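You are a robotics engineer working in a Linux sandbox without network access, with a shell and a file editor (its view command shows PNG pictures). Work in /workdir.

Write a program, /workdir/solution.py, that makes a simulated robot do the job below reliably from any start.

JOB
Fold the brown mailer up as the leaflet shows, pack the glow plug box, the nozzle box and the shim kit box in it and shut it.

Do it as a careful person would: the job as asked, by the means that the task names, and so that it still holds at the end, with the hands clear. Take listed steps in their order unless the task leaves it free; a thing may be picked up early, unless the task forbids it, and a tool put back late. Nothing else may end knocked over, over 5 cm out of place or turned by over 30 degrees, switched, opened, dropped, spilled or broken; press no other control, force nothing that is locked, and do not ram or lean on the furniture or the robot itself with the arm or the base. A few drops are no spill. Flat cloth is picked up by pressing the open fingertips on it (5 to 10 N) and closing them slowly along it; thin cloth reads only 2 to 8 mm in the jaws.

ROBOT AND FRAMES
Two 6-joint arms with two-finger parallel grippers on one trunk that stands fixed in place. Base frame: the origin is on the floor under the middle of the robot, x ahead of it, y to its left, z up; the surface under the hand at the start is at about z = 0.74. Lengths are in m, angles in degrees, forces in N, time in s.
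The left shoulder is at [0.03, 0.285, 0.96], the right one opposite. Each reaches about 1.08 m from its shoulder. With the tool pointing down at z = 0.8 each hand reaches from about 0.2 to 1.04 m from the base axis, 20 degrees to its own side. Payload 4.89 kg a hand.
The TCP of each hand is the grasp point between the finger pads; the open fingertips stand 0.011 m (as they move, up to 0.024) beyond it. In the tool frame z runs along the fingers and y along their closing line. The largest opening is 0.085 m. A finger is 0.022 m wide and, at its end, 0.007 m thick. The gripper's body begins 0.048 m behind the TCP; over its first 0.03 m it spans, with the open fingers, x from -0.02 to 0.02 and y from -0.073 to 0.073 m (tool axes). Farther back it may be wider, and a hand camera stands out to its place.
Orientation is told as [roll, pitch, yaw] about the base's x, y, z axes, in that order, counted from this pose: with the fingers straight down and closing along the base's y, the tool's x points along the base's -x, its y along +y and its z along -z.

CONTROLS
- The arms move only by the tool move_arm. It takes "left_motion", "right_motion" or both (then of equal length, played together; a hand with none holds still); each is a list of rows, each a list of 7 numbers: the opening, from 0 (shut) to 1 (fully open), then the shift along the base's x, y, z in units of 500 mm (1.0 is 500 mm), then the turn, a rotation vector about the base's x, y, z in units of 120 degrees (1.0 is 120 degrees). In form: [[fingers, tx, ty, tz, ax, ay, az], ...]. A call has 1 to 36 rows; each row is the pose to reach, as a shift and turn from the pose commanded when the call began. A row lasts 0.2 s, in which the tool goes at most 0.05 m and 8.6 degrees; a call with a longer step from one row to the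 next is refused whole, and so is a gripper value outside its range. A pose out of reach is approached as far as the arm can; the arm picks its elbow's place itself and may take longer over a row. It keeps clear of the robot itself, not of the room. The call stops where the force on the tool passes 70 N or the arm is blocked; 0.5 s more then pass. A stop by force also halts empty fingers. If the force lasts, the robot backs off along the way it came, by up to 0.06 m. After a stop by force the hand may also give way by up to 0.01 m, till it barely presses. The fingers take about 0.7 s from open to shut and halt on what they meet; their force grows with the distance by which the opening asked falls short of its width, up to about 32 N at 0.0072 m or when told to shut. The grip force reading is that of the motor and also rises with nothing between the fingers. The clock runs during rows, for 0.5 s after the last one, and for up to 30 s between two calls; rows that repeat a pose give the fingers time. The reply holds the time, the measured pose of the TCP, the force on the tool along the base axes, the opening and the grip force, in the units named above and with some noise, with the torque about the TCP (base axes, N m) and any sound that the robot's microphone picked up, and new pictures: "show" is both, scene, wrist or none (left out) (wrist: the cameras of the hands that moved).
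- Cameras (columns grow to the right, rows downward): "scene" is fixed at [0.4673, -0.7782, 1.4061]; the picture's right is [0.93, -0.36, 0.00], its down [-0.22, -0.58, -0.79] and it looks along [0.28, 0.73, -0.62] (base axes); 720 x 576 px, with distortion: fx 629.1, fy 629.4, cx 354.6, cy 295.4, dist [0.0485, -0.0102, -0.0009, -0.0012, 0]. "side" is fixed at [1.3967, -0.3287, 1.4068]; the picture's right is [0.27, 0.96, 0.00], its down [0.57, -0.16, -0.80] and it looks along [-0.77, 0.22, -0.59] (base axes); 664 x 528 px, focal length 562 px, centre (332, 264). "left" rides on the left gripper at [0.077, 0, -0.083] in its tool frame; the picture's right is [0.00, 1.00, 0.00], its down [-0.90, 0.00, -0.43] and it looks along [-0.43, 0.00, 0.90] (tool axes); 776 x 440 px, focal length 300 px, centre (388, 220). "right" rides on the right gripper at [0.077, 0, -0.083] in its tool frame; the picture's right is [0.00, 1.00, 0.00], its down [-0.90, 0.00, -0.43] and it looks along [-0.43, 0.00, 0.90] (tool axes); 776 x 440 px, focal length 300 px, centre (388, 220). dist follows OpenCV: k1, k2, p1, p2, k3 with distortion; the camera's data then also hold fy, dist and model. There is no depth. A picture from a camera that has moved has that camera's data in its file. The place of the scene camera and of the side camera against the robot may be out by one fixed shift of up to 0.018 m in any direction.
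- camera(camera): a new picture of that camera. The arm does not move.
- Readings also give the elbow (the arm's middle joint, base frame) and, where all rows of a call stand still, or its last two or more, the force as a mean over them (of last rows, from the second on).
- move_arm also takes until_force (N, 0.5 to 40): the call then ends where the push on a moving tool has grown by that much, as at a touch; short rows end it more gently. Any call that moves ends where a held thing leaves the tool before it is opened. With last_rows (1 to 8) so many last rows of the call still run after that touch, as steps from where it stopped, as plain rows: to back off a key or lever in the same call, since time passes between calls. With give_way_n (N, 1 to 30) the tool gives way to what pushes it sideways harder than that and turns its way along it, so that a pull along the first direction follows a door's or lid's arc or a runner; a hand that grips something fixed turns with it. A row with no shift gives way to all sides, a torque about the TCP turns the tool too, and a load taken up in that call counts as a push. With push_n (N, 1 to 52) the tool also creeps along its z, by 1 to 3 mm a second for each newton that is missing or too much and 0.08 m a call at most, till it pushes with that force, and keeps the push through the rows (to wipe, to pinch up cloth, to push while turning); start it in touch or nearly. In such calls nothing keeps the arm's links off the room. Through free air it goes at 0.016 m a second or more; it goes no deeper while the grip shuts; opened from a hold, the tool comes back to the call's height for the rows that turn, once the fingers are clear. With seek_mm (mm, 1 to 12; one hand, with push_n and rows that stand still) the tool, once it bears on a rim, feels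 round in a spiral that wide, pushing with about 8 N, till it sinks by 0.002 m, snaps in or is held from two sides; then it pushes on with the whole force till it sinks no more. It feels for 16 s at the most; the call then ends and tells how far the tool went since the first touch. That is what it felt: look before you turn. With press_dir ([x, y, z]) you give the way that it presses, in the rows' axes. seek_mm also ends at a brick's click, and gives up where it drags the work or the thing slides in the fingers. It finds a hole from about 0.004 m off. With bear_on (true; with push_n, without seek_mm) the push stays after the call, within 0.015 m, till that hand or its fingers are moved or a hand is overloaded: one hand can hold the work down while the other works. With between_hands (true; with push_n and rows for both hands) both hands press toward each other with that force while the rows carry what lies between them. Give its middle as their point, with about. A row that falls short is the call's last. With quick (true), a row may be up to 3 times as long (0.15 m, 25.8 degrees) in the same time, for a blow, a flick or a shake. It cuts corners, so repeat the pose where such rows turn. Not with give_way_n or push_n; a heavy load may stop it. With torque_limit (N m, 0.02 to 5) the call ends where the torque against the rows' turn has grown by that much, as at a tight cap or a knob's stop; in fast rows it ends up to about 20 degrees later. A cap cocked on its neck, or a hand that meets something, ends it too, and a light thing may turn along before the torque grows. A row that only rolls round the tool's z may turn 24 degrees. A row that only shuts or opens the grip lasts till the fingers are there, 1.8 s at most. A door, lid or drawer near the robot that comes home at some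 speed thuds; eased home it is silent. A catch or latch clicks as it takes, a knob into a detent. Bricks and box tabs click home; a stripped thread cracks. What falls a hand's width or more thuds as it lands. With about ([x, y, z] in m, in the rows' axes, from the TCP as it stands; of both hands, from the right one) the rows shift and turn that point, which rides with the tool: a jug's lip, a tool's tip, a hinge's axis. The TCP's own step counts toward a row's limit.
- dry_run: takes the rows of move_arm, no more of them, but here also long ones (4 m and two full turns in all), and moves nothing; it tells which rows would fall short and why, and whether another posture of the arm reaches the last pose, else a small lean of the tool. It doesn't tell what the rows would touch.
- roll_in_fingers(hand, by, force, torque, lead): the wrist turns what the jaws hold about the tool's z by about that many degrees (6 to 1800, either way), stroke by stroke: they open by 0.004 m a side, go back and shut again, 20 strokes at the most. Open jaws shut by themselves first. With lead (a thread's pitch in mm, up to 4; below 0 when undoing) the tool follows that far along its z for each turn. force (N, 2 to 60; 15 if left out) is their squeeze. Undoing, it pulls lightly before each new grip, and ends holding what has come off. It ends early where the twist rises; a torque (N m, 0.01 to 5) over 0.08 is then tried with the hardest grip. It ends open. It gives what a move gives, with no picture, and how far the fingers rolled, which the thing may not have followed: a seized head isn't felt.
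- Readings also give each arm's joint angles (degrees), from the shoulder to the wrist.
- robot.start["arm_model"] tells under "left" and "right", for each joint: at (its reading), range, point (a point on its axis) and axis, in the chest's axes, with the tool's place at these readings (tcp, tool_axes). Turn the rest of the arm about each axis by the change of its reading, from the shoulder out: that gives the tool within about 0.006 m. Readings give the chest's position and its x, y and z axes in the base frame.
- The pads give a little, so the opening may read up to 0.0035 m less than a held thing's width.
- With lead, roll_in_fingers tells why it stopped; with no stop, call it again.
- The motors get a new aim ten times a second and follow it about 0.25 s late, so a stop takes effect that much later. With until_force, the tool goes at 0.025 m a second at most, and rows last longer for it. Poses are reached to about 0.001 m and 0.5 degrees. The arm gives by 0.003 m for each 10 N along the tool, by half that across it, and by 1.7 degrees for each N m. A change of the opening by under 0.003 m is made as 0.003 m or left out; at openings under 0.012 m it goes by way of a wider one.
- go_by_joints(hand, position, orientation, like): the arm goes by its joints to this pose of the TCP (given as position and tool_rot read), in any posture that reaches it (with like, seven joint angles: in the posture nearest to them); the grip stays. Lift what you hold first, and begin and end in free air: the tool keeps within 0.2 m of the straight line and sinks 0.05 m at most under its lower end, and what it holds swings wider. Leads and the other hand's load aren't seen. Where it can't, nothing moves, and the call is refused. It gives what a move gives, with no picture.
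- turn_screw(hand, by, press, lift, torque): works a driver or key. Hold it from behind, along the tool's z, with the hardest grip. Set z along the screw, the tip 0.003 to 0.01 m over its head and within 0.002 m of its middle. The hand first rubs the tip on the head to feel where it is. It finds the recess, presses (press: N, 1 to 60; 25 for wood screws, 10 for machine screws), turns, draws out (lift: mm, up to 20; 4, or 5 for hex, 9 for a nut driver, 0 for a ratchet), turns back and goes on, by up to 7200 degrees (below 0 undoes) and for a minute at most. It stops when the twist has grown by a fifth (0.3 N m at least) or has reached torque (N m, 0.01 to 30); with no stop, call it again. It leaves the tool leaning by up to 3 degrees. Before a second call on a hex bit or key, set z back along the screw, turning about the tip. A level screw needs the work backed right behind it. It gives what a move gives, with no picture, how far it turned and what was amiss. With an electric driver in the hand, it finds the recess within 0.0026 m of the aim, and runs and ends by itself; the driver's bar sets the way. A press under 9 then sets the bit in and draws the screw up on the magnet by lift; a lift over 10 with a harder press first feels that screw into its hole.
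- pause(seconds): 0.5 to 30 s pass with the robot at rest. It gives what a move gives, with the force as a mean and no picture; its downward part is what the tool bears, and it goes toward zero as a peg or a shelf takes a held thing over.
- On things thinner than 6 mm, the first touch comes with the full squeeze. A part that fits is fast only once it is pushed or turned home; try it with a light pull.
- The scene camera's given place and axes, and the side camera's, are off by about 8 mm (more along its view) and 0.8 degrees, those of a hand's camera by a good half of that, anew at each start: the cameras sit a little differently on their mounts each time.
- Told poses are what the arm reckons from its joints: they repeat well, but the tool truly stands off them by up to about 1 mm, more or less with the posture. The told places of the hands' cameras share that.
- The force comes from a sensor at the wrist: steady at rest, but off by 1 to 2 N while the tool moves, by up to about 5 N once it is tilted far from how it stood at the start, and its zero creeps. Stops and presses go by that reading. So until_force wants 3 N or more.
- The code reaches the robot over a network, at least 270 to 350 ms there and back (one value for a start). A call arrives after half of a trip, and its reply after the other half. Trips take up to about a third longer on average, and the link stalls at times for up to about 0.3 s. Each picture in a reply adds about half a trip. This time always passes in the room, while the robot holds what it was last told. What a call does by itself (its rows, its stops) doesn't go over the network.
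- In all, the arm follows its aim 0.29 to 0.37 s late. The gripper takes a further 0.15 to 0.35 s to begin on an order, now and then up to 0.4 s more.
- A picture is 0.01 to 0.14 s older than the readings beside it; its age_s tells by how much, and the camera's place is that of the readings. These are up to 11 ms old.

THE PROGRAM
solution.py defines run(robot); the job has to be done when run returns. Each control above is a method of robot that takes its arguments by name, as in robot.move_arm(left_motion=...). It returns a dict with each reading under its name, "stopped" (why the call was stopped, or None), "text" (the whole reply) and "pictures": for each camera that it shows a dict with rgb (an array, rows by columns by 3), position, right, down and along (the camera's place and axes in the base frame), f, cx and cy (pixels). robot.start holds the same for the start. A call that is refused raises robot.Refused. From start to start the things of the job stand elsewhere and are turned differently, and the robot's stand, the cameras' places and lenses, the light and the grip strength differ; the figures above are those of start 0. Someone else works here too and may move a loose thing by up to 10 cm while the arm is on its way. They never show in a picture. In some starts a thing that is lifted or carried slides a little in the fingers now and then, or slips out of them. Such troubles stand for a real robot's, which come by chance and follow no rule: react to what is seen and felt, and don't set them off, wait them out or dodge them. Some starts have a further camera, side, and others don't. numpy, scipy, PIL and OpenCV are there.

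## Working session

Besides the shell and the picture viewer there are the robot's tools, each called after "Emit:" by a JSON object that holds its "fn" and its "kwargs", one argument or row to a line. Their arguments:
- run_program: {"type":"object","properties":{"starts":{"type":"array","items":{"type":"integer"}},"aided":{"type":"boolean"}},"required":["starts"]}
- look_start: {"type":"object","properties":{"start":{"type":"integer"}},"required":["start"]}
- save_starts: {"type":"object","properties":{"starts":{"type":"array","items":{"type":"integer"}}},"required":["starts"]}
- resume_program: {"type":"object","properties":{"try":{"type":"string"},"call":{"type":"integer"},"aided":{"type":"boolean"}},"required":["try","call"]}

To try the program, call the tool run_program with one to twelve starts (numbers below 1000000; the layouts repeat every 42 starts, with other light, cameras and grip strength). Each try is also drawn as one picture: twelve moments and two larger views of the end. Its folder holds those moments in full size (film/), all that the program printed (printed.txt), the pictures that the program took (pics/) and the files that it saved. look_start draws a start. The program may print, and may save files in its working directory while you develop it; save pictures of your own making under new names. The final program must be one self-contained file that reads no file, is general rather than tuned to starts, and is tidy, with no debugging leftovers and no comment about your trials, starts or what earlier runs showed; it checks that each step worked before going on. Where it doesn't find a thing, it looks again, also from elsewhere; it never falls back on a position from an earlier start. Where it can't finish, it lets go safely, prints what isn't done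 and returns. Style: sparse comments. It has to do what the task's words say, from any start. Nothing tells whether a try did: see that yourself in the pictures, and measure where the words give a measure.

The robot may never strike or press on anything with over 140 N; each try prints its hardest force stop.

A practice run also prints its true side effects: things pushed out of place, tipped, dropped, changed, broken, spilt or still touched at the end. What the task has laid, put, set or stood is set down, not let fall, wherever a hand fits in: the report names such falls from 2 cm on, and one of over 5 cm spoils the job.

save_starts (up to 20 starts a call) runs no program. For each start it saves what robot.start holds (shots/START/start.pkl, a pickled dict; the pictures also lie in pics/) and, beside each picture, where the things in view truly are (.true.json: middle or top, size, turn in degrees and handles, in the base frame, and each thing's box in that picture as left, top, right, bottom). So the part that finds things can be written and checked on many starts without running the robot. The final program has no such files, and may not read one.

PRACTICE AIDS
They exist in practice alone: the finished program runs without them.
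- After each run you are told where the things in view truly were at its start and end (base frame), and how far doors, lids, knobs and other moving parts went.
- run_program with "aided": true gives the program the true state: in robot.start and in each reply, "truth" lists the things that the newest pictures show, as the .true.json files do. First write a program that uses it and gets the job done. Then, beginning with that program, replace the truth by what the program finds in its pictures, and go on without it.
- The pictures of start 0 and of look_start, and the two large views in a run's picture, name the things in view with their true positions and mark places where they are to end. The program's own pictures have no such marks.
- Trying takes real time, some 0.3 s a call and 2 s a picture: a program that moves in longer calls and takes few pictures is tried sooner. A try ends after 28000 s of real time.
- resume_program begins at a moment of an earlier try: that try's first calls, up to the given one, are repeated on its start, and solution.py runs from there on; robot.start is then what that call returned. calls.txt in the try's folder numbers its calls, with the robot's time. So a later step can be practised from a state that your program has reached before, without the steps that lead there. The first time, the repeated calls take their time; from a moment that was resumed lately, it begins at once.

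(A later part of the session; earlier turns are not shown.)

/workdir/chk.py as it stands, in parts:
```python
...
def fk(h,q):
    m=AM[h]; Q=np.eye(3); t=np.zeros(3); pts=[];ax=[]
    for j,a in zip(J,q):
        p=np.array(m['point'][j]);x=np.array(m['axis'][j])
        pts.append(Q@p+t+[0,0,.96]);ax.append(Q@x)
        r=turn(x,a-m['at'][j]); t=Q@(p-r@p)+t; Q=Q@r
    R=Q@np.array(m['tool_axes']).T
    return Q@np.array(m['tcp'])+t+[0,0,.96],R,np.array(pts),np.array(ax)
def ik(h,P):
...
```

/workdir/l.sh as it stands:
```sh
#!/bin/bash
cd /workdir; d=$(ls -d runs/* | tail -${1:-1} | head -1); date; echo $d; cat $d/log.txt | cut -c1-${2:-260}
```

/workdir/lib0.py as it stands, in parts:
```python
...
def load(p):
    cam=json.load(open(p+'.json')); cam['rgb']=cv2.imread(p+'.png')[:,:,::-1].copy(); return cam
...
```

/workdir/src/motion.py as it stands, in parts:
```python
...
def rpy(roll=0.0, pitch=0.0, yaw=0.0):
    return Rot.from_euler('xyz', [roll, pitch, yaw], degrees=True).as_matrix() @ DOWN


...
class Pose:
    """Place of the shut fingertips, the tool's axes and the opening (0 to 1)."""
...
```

Emit:
{"fn": "resume_program", "kwargs": {
  "try": "034_start23",
  "call": 143,
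  "aided": true
}}

```text
start 23: the program ran to its end; ended at 449 s after 39 calls; force stops 0; side effects: pk mailer flap is still touched; picture: runs/037_start23/film.png
truly, at the start (base frame, m): brown mailer middle [0.67, -0.114, 0.741], turned 39.0 degrees; glow plug box middle [0.642, 0.276, 0.748], turned 93.0 degrees; brown mailer inside top [0.667, -0.111, 0.743], turned 39.0 degrees; nozzle box middle [0.697, -0.5, 0.748], turned -74.0 degrees; shim kit box middle [0.771, -0.325, 0.748], turned 144.0 degrees; brown mailer left inner wall middle [0.505, -0.251, 0.741], turned to 0.0 degrees (shut 90.0, open 0.0); brown mailer left wall top middle [0.535, -0.226, 0.741], turned to 0.0 degrees (shut 90.0, open 0.0); brown mailer left front ear middle [0.635, -0.262, 0.741], turned to -0.0 degrees (shut 90.0, open 0.0); brown mailer tuck flap middle [0.497, 0.096, 0.741], turned to -0.0 degrees (shut 90.0, open 0.0); brown mailer left outer wall middle [0.566, -0.2, 0.741], turned to -0.0 degrees (shut 90.0, open 0.0); brown mailer right lid wing middle [0.641, 0.1, 0.741], turned to 0.0 degrees (shut 90.0, open 0.0); brown mailer lid middle [0.552, 0.028, 0.741], turned to -0.0 degrees (shut 90.0, open 0.0); brown mailer right back ear middle [0.704, 0.033, 0.741], turned to 0.0 degrees (shut 90.0, open 0.0); brown mailer back wall middle [0.61, -0.043, 0.741], turned to -0.0 degrees (shut 90.0, open 0.0); brown mailer left back ear middle [0.519, -0.12, 0.741], turned to 0.0 degrees (shut 90.0, open 0.0); brown mailer left lid wing middle [0.465, -0.045, 0.741], turned to 0.0 degrees (shut 90.0, open 0.0)
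truly, at the end (base frame, m): brown mailer middle [0.628, 0.113, 0.741], turned -86.0 degrees; glow plug box middle [0.749, 0.44, 0.748], turned 180.0 degrees; brown mailer inside top [0.632, 0.113, 0.743], turned -86.0 degrees; nozzle box middle [0.697, -0.5, 0.748], turned -74.0 degrees; shim kit box middle [0.771, -0.325, 0.748], turned 144.0 degrees; brown mailer right wall top middle [0.634, 0.018, 0.815], turned to 79.8 degrees (shut 90.0, open 0.0); brown mailer right lid wing middle [0.687, 0.002, 0.869], turned to 0.3 degrees (shut 90.0, open 0.0); brown mailer tuck flap middle [0.673, 0.116, 0.957], turned to 1.1 degrees (shut 90.0, open 0.0); brown mailer right inner wall middle [0.634, 0.022, 0.78], turned to 99.6 degrees (shut 90.0, open 0.0); brown mailer right outer wall middle [0.634, 0.015, 0.778], turned to 89.7 degrees (shut 90.0, open 0.0); brown mailer right front ear middle [0.602, 0.016, 0.777], turned to 89.5 degrees (shut 90.0, open 0.0); brown mailer lid middle [0.679, 0.116, 0.869], turned to 2.8 degrees (shut 90.0, open 0.0); brown mailer left lid wing middle [0.672, 0.23, 0.869], turned to 0.0 degrees (shut 90.0, open 0.0); brown mailer front wall middle [0.57, 0.109, 0.778], turned to 88.0 degrees (shut 90.0, open 0.0); brown mailer back wall middle [0.684, 0.117, 0.778], turned to 91.0 degrees (shut 90.0, open 0.0); brown mailer left front ear middle [0.589, 0.207, 0.777], turned to 87.9 degrees (shut 90.0, open 0.0)
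truly, parts that move: brown mailer left inner wall turns from 90 (shut) to 0 (open) degrees: 0 at the start, 0 to 0 on the way, 0 at the end; brown mailer left wall top turns from 90 (shut) to 0 (open) degrees: 0 at the start, 0 to 0 on the way, 0 at the end; brown mailer left front ear turns from 90 (shut) to 0 (open) degrees: -0 at the start, -0 to 87.9 on the way, 87.9 at the end; brown mailer tuck flap turns from 90 (shut) to 0 (open) degrees: -0 at the start, -0 to 1.1 on the way, 1.1 at the end; brown mailer left outer wall turns from 90 (shut) to 0 (open) degrees: -0 at the start, -0 to 0.5 on the way, 0.5 at the end; brown mailer right lid wing turns from 90 (shut) to 0 (open) degrees: 0 at the start, 0 to 0.7 on the way, 0.3 at the end; brown mailer lid turns from 90 (shut) to 0 (open) degrees: -0 at the start, -0 to 3.5 on the way, 2.8 at the end; brown mailer right back ear turns from 90 (shut) to 0 (open) degrees: 0 at the start, 0 to 89.6 on the way, 89.5 at the end
```

```bash
cd /workdir; ./l.sh 1 220 | grep -v '||'
```

```text
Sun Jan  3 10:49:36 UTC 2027
runs/037_start23
place [0.6 0.1 0.7] -89.70152307701164
start t=396 L[-62.8 -57.7  35.5] F[ 0.2  0.1 14.4] w2.7 R[ 77.8 -11.1  71.8] F[-0.4  0.8  2.5] w64.3
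       {'right wall top': 64.2, 'right inner wall': 28.0, 'right outer wall': 90.0, 'right front ear': 89.6, 'right back ear': 89.6}
held t=406 L[-63.  -57.7  35.4] F[-0.7  0.  14.2] w2.7 R[ 93.9 -12.1  15.8] F[-0.2  0.8  0.3] w11.2
       {'right inner wall': 109.3, 'right outer wall': 89.9, 'right front ear': 89.5, 'right wall top': 69.0, 'right back ear': 89.5, 'back wall': 82.1}
b84 t=417 L[-54.9  95.6 224.6] F[-0.1 -0.6 -0.5] w0.0 R[ 93.9 -11.8  15.7] F[-0.7  0.2  0. ] w11.2
       {'right inner wall': 109.5, 'right outer wall': 89.9, 'right front ear': 89.6, 'right wall top': 68.7, 'right back ear': 89.5, 'back wall': 82.3}
b87 t=420 L[-54.8  81.7 226.7] F[-0.2 -0.3 -0.1] w0.0 R[ 93.9 -11.8  15.7] F[-0.4  0.1  0.1] w11.2
       {'right inner wall': 109.5, 'right outer wall': 89.9, 'right front ear': 89.6, 'right wall top': 68.7, 'right back ear': 89.5, 'back wall': 85.5}
b90 t=422 L[-55.   69.1 227.5] F[-0.1 -0.4 -0.3] w0.0 R[ 93.9 -11.8  15.7] F[-0.4  0.1  0. ] w11.2
       {'right inner wall': 109.6, 'right outer wall': 89.9, 'right front ear': 89.6, 'right wall top': 68.7, 'back wall': 88.5}
b93 t=425 L[-55.5  57.3 227.6] F[0.2 0.2 0. ] w0.0 R[ 93.9 -11.8  15.8] F[-0.6  0.  -0.2] w11.2
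       {'right inner wall': 109.6, 'right outer wall': 89.9, 'right front ear': 89.6, 'right wall top': 68.6, 'back wall': 90.6}
shut t=428 L[-55.5  57.3 227.5] F[-0.1  0.1 -0.1] w0.0 R[ 94.9 -12.1  15.7] F[0.1 0.1 0.1] w9.2
       {'right outer wall': 90.1, 'right inner wall': 111.7, 'right front ear': 89.6, 'right wall top': 68.4, 'back wall': 90.7}
leant t=433 L[-55.5  57.3 227.5] F[ 0.   0.4 -0.1] w0.0 R[94.1  7.6 23.4] F[1.3 0.8 1. ] w10.8
       {'right inner wall': 116.0, 'right outer wall': 90.2, 'right front ear': 89.8, 'right wall top': 62.9, 'back wall': 90.8}
z15 t=436 L[-55.5  57.3 227.5] F[-0.5  0.5 -0.4] w0.0 R[93.8  7.9 17.4] F[1.6 1.6 7.9] w11.2
       {'right inner wall': 110.6, 'right outer wall': 90.0, 'right front ear': 89.6, 'right wall top': 68.9, 'back wall': 90.8}
z10 t=439 L[-55.5  57.1 227.7] F[-0.2  0.1 -0.1] w0.0 R[93.6  8.1 16.5] F[ 1.4  1.6 14.9] w11.2
       {'right inner wall': 103.7, 'right outer wall': 89.9, 'right front ear': 89.5, 'right wall top': 75.7, 'back wall': 91.0}
   EVENT None t=442 R[632.4  17.6 755.5] F[-1.3 -1.5 23.8] w11.2 heard: click, click
z5 t=442 L[-55.5  56.9 227.8] F[-0.3  0.5 -0.4] w0.0 R[93.4  7.9 15.5] F[ 1.5 -1.3 23.8] w11.2 heard: click, click
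       {'right inner wall': 99.5, 'right outer wall': 90.0, 'right front ear': 89.6, 'right wall top': 80.1, 'back wall': 91.0}
open t=447 L[-55.5  57.3 227.5] F[-0.1  0.2  0.1] w0.0 R[94.5  8.  99.7] F[1.3 1.1 0.6] w30.0
       {'right wall top': 79.8, 'right inner wall': 99.6, 'right outer wall': 89.7, 'right front ear': 89.5, 'back wall': 91.0}
```

```bash
cd /workdir
python3 - <<'E'
from PIL import Image
import glob
o=Image.new('RGB',(1440,576))
a=Image.open('runs/034_start34/film/11_469s.png'); print(a.size); o.paste(a.resize((720,int(720*a.height/a.width))),(0,0))
import os
for s in (34,23,5,41): print(s, os.listdir('shots/%d/pics'%s))
f=sorted(glob.glob('runs/034_start34/pics/*right.png'))[-1]; print(f)
o.paste(Image.open('shots/34/pics/000_side.png') if os.path.exists('shots/34/pics/000_side.png') else Image.open(f),(720,0))
o.save('pics/a.png')
E
python3 - <<'E'
exec(open('/workdir/chk.py').read())
import json
T=json.load(open('/workdir/all_truth.json'))
for x,y,z in ((0.5426,-0.4017,0.8495),(0.672,-0.505,0.85),(0.672,-0.505,0.742),(0.697,-0.5,0.85),(0.65,-0.527,0.8)):
    q,e=ik('right',Pose((x,y,z),rpy())); _,_,pts,ax=fk('right',q); print((x,y,z),'elbow',pts[2].round(3).tolist(),'w1',pts[3].round(3).tolist(),'w2',pts[4].round(3).tolist())
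print(type(T)); k=list(T)[0] if isinstance(T,dict) else 0; print(str(T[k])[:600])
E
```

```text
(640, 400)
34 ['000_scene.png', '000_left.json', '000_left.png', '000_side.true.json', '000_scene.json', '000_scene.true.json', '000_right.true.json', '000_right.png', '000_left.true.json', '000_side.json', '000_right.json', '000_side.png']
23 ['000_scene.png', '000_left.json', '000_left.png', '000_side.true.json', '000_scene.json', '000_scene.true.json', '000_right.true.json', '000_right.png', '000_left.true.json', '000_side.json', '000_right.json', '000_side.png']
5 ['000_scene.png', '000_left.json', '000_left.png', '000_side.true.json', '000_scene.json', '000_scene.true.json', '000_right.true.json', '000_right.png', '000_left.true.json', '000_side.json', '000_right.json', '000_side.png']
41 ['000_scene.png', '000_left.json', '000_left.png', '000_side.true.json', '000_scene.json', '000_scene.true.json', '000_right.true.json', '000_right.png', '000_left.true.json', '000_side.json', '000_right.json', '000_side.png']
runs/034_start34/pics/207_right.png
(0.5426, -0.4017, 0.8495) elbow [0.133, -0.431, 1.379] w1 [0.415, -0.501, 1.116] w2 [0.446, -0.378, 1.116]
(0.672, -0.505, 0.85) elbow [0.235, -0.478, 1.343] w1 [0.534, -0.589, 1.116] w2 [0.578, -0.47, 1.116]
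(0.672, -0.505, 0.742) elbow [0.295, -0.5, 1.305] w1 [0.534, -0.589, 1.008] w2 [0.578, -0.47, 1.008]
(0.697, -0.5, 0.85) elbow [0.253, -0.48, 1.334] w1 [0.561, -0.587, 1.116] w2 [0.603, -0.467, 1.116]
(0.65, -0.527, 0.8) elbow [0.246, -0.492, 1.335] w1 [0.508, -0.604, 1.066] w2 [0.558, -0.488, 1.066]
<class 'dict'>
{'brown mailer': {'name': 'brown mailer', 'centre': [0.674, 0.049, 0.741], 'size': [0.196, 0.113, 0.003], 'yaw': -77.0, 'tilt': 0, 'foot_top_z': [0.74, 0.743], 'box': [220, 141, 385, 248]}, 'glow plug box': {'name': 'glow plug box', 'centre': [0.748, 0.283, 0.748], 'size': [0.125, 0.046, 0.016], 'yaw': -152.0, 'tilt': 0, 'foot_top_z': [0.74, 0.756], 'box': [439, 205, 500, 288]}, 'brown mailer inside': {'name': 'brown mailer inside', 'top': [0.677, 0.05, 0.743], 'size': [0.152, 0.086], 'yaw': -77.0}, 'nozzle box': {'name': 'nozzle box', 'centre': [0.62, -0.288, 0.748], 'size': [0.085, 0.048, 0.
```

View /workdir/pics/a.png

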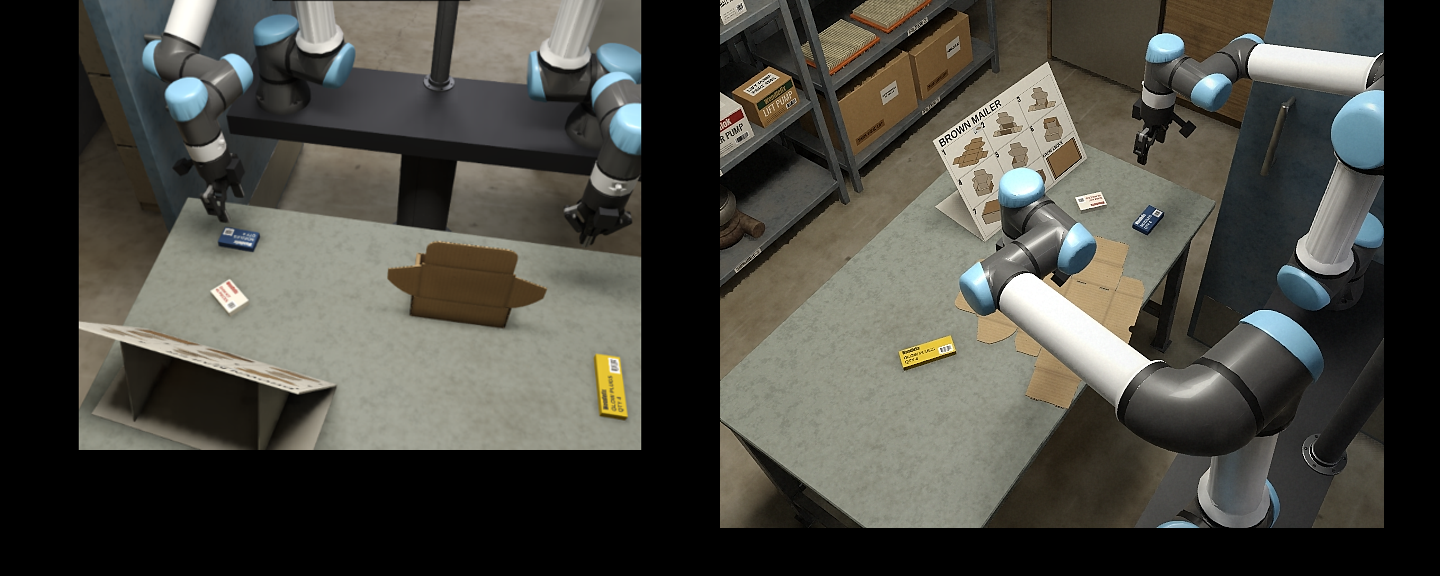

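```bash
cd /workdir; head -12 runs/034_start41/calls.txt | tr '\n' ';'; echo; head -9 runs/034_start25/calls.txt | tr '\n' ';'; echo; ls runs/034_start41/pics | grep png | head -14 | tr '\n' ' '; python3 - <<'E'
import json
from PIL import Image
for s in (41,25):
    L=[json.loads(l) for l in open('runs/034_start%d/looks.jsonl'%s)]
    for l in L[:4]:
        g=l['truth'].get('glow plug box'); print(s,l['tag'],l['views'][0]['t'],g and (g['centre'],g['yaw']), [round(x,3) for x in l['views'][0]['hands']['left'][0]])
o=Image.new('RGB',(1552,880))
import glob
for i,s in enumerate((41,25)):
    f=sorted(glob.glob('runs/034_start%d/pics/*left.png'%s))
    o.paste(Image.open(f[2]),(0,440*i)); o.paste(Image.open(sorted(glob.glob('runs/034_start%d/film/*'%s))[1]),(776,440*i))
o.save('pics/a.png')
E
grep -v '^ *$' runs/034_start41/printed.txt | head
```

```text
1 2.9 s move_arm;2 6.6 s move_arm;3 7.9 s move_arm;4 9.5 s move_arm;5 17.0 s move_arm;6 19.2 s move_arm;7 21.6 s move_arm;8 22.9 s move_arm;9 24.7 s move_arm;10 27.8 s move_arm;11 30.4 s move_arm;12 31.9 s move_arm;
1 2.9 s move_arm;2 6.8 s move_arm;3 8.1 s move_arm;4 9.6 s move_arm;5 12.9 s move_arm;6 14.5 s move_arm;7 16.1 s move_arm;8 17.4 s move_arm;9 19.9 s move_arm;
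000_left.png 000_right.png 000_scene.png 000_side.png 001_left.png 001_right.png 002_left.png 021_left.png 021_right.png 023_left.png 042_left.png 042_right.png 050_left.png 050_right.png 41 survey 2.9 ([0.583, 0.319, 0.748], 153.0) [0.699, 0.23, 1.112]
41 over glow plug box 6.6 ([0.583, 0.319, 0.748], 153.0) [0.583, 0.319, 0.81]
41 survey 42.9 ([0.567, 0.349, 0.748], 155.0) [0.699, 0.23, 1.112]
41 over glow plug box 46.6 ([0.567, 0.349, 0.748], 155.0) [0.567, 0.349, 0.81]
25 survey 2.9 ([0.798, 0.387, 0.748], 23.0) [0.699, 0.23, 1.112]
25 over glow plug box 6.8 ([0.798, 0.387, 0.748], 23.0) [0.798, 0.387, 0.81]
25 survey 39.6 ([0.796, 0.475, 0.748], 20.0) [0.699, 0.23, 1.111]
25 survey 59.9 ([0.796, 0.475, 0.748], 20.0) [0.699, 0.23, 1.112]
```

View /workdir/pics/a.png

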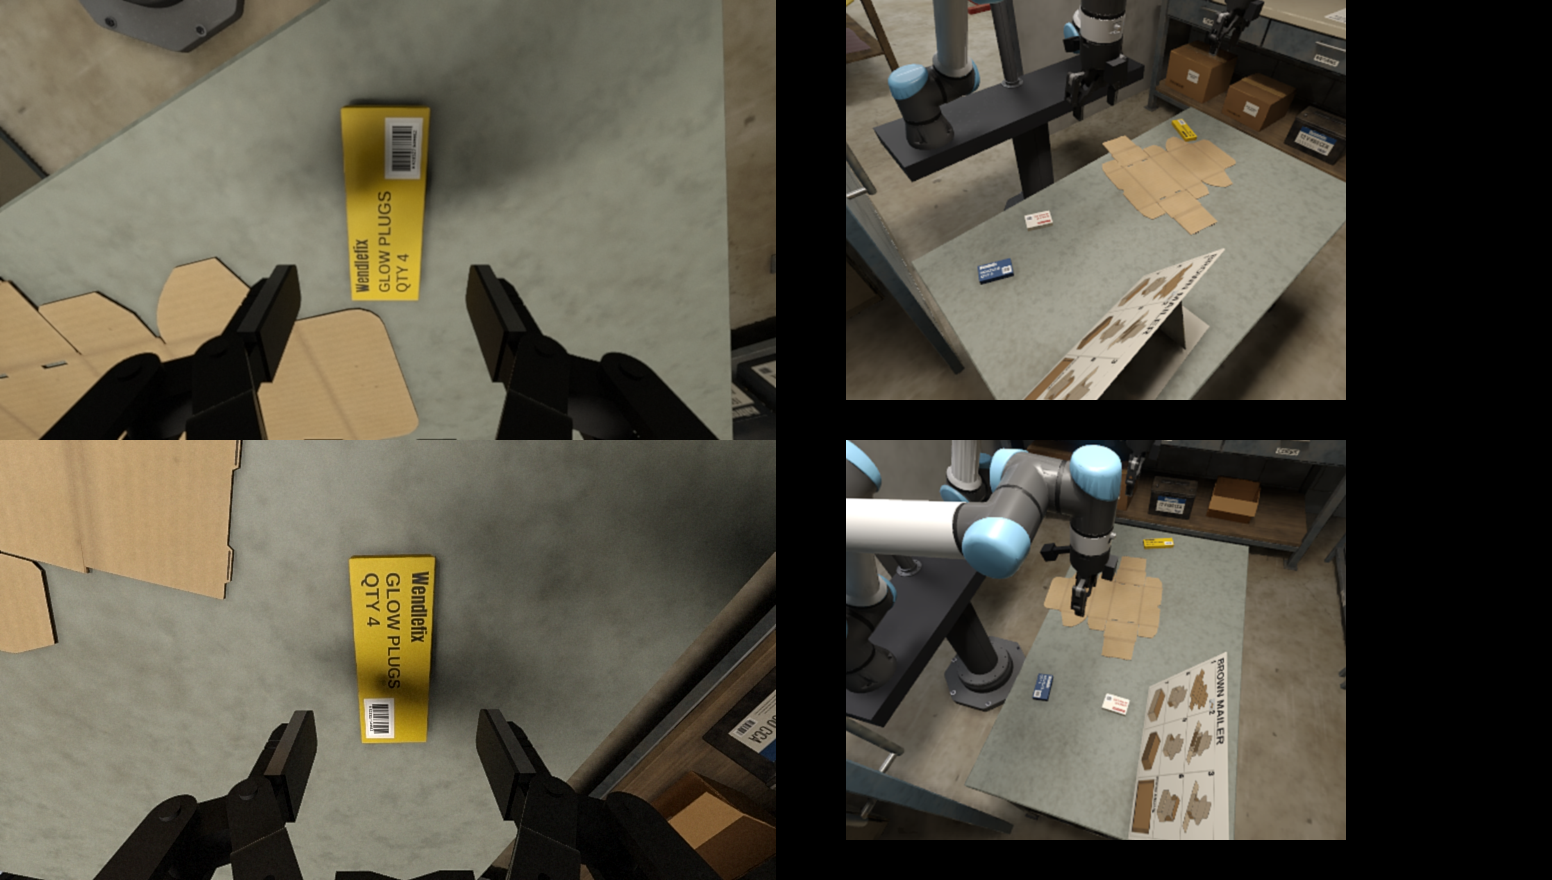

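```bash
cd /workdir
cat > data.py <<'E'
import json, glob, os, numpy as np
from PIL import Image
def looks(run):
    d=glob.glob('/workdir/runs/%s'%run)[0]
    P=[]
    for f in sorted(glob.glob(d+'/pics/*_left.json')+glob.glob(d+'/pics/*_right.json')):
        j=json.load(open(f)); j['file']=f[:-5]+'.png'; P.append(j)
    out=[]; k={'left':-1,'right':-1}
    for l in open(d+'/looks.jsonl'):
        l=json.loads(l)
        for v in l['views']:
            c=[(i,p) for i,p in enumerate(P) if i>k[v['hand']] and v['hand'] in os.path.basename(p['file']) and np.linalg.norm(np.array(p['position'])-v['position'])<2e-4]
            k[v['hand']],v['pic']=c[0]
        out.append(l)
    return out
def picture(v):
    p=dict(v['pic']); p['rgb']=np.array(Image.open(p['file']).convert('RGB')); return p
E
cat runs/034_start25/pics/001_left.json; python3 - <<'E'
import sys; sys.path.insert(0,'/workdir')
from data import *
from PIL import ImageDraw
L=looks('034_start25')
ims=[(l['tag'],v) for l in L for v in l['views']]
ims=ims[-35:] if 0 else [x for x in ims if x[0]!='survey' and not x[0].startswith('over')]
print(len(ims))
o=Image.new('RGB',(388*5,220*7))
for i,(t,v) in enumerate(ims[:35]):
    im=Image.open(v['pic']['file']).resize((388,220),Image.LANCZOS); ImageDraw.Draw(im).text((4,4),t+' '+v['hand'],fill=(255,255,0)); o.paste(im,(i%5*388,i//5*220))
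o.save('pics/a.png')
E
```

```text
{"position": [0.6306, 0.2302, 1.2241], "right": [0.001, 1.0, -0.0028], "down": [0.9366, -0.0, 0.3505], "along": [0.3505, -0.003, -0.9366], "f": 300.1, "cx": 388.0, "cy": 220.0, "age_s": 0.045}30
```

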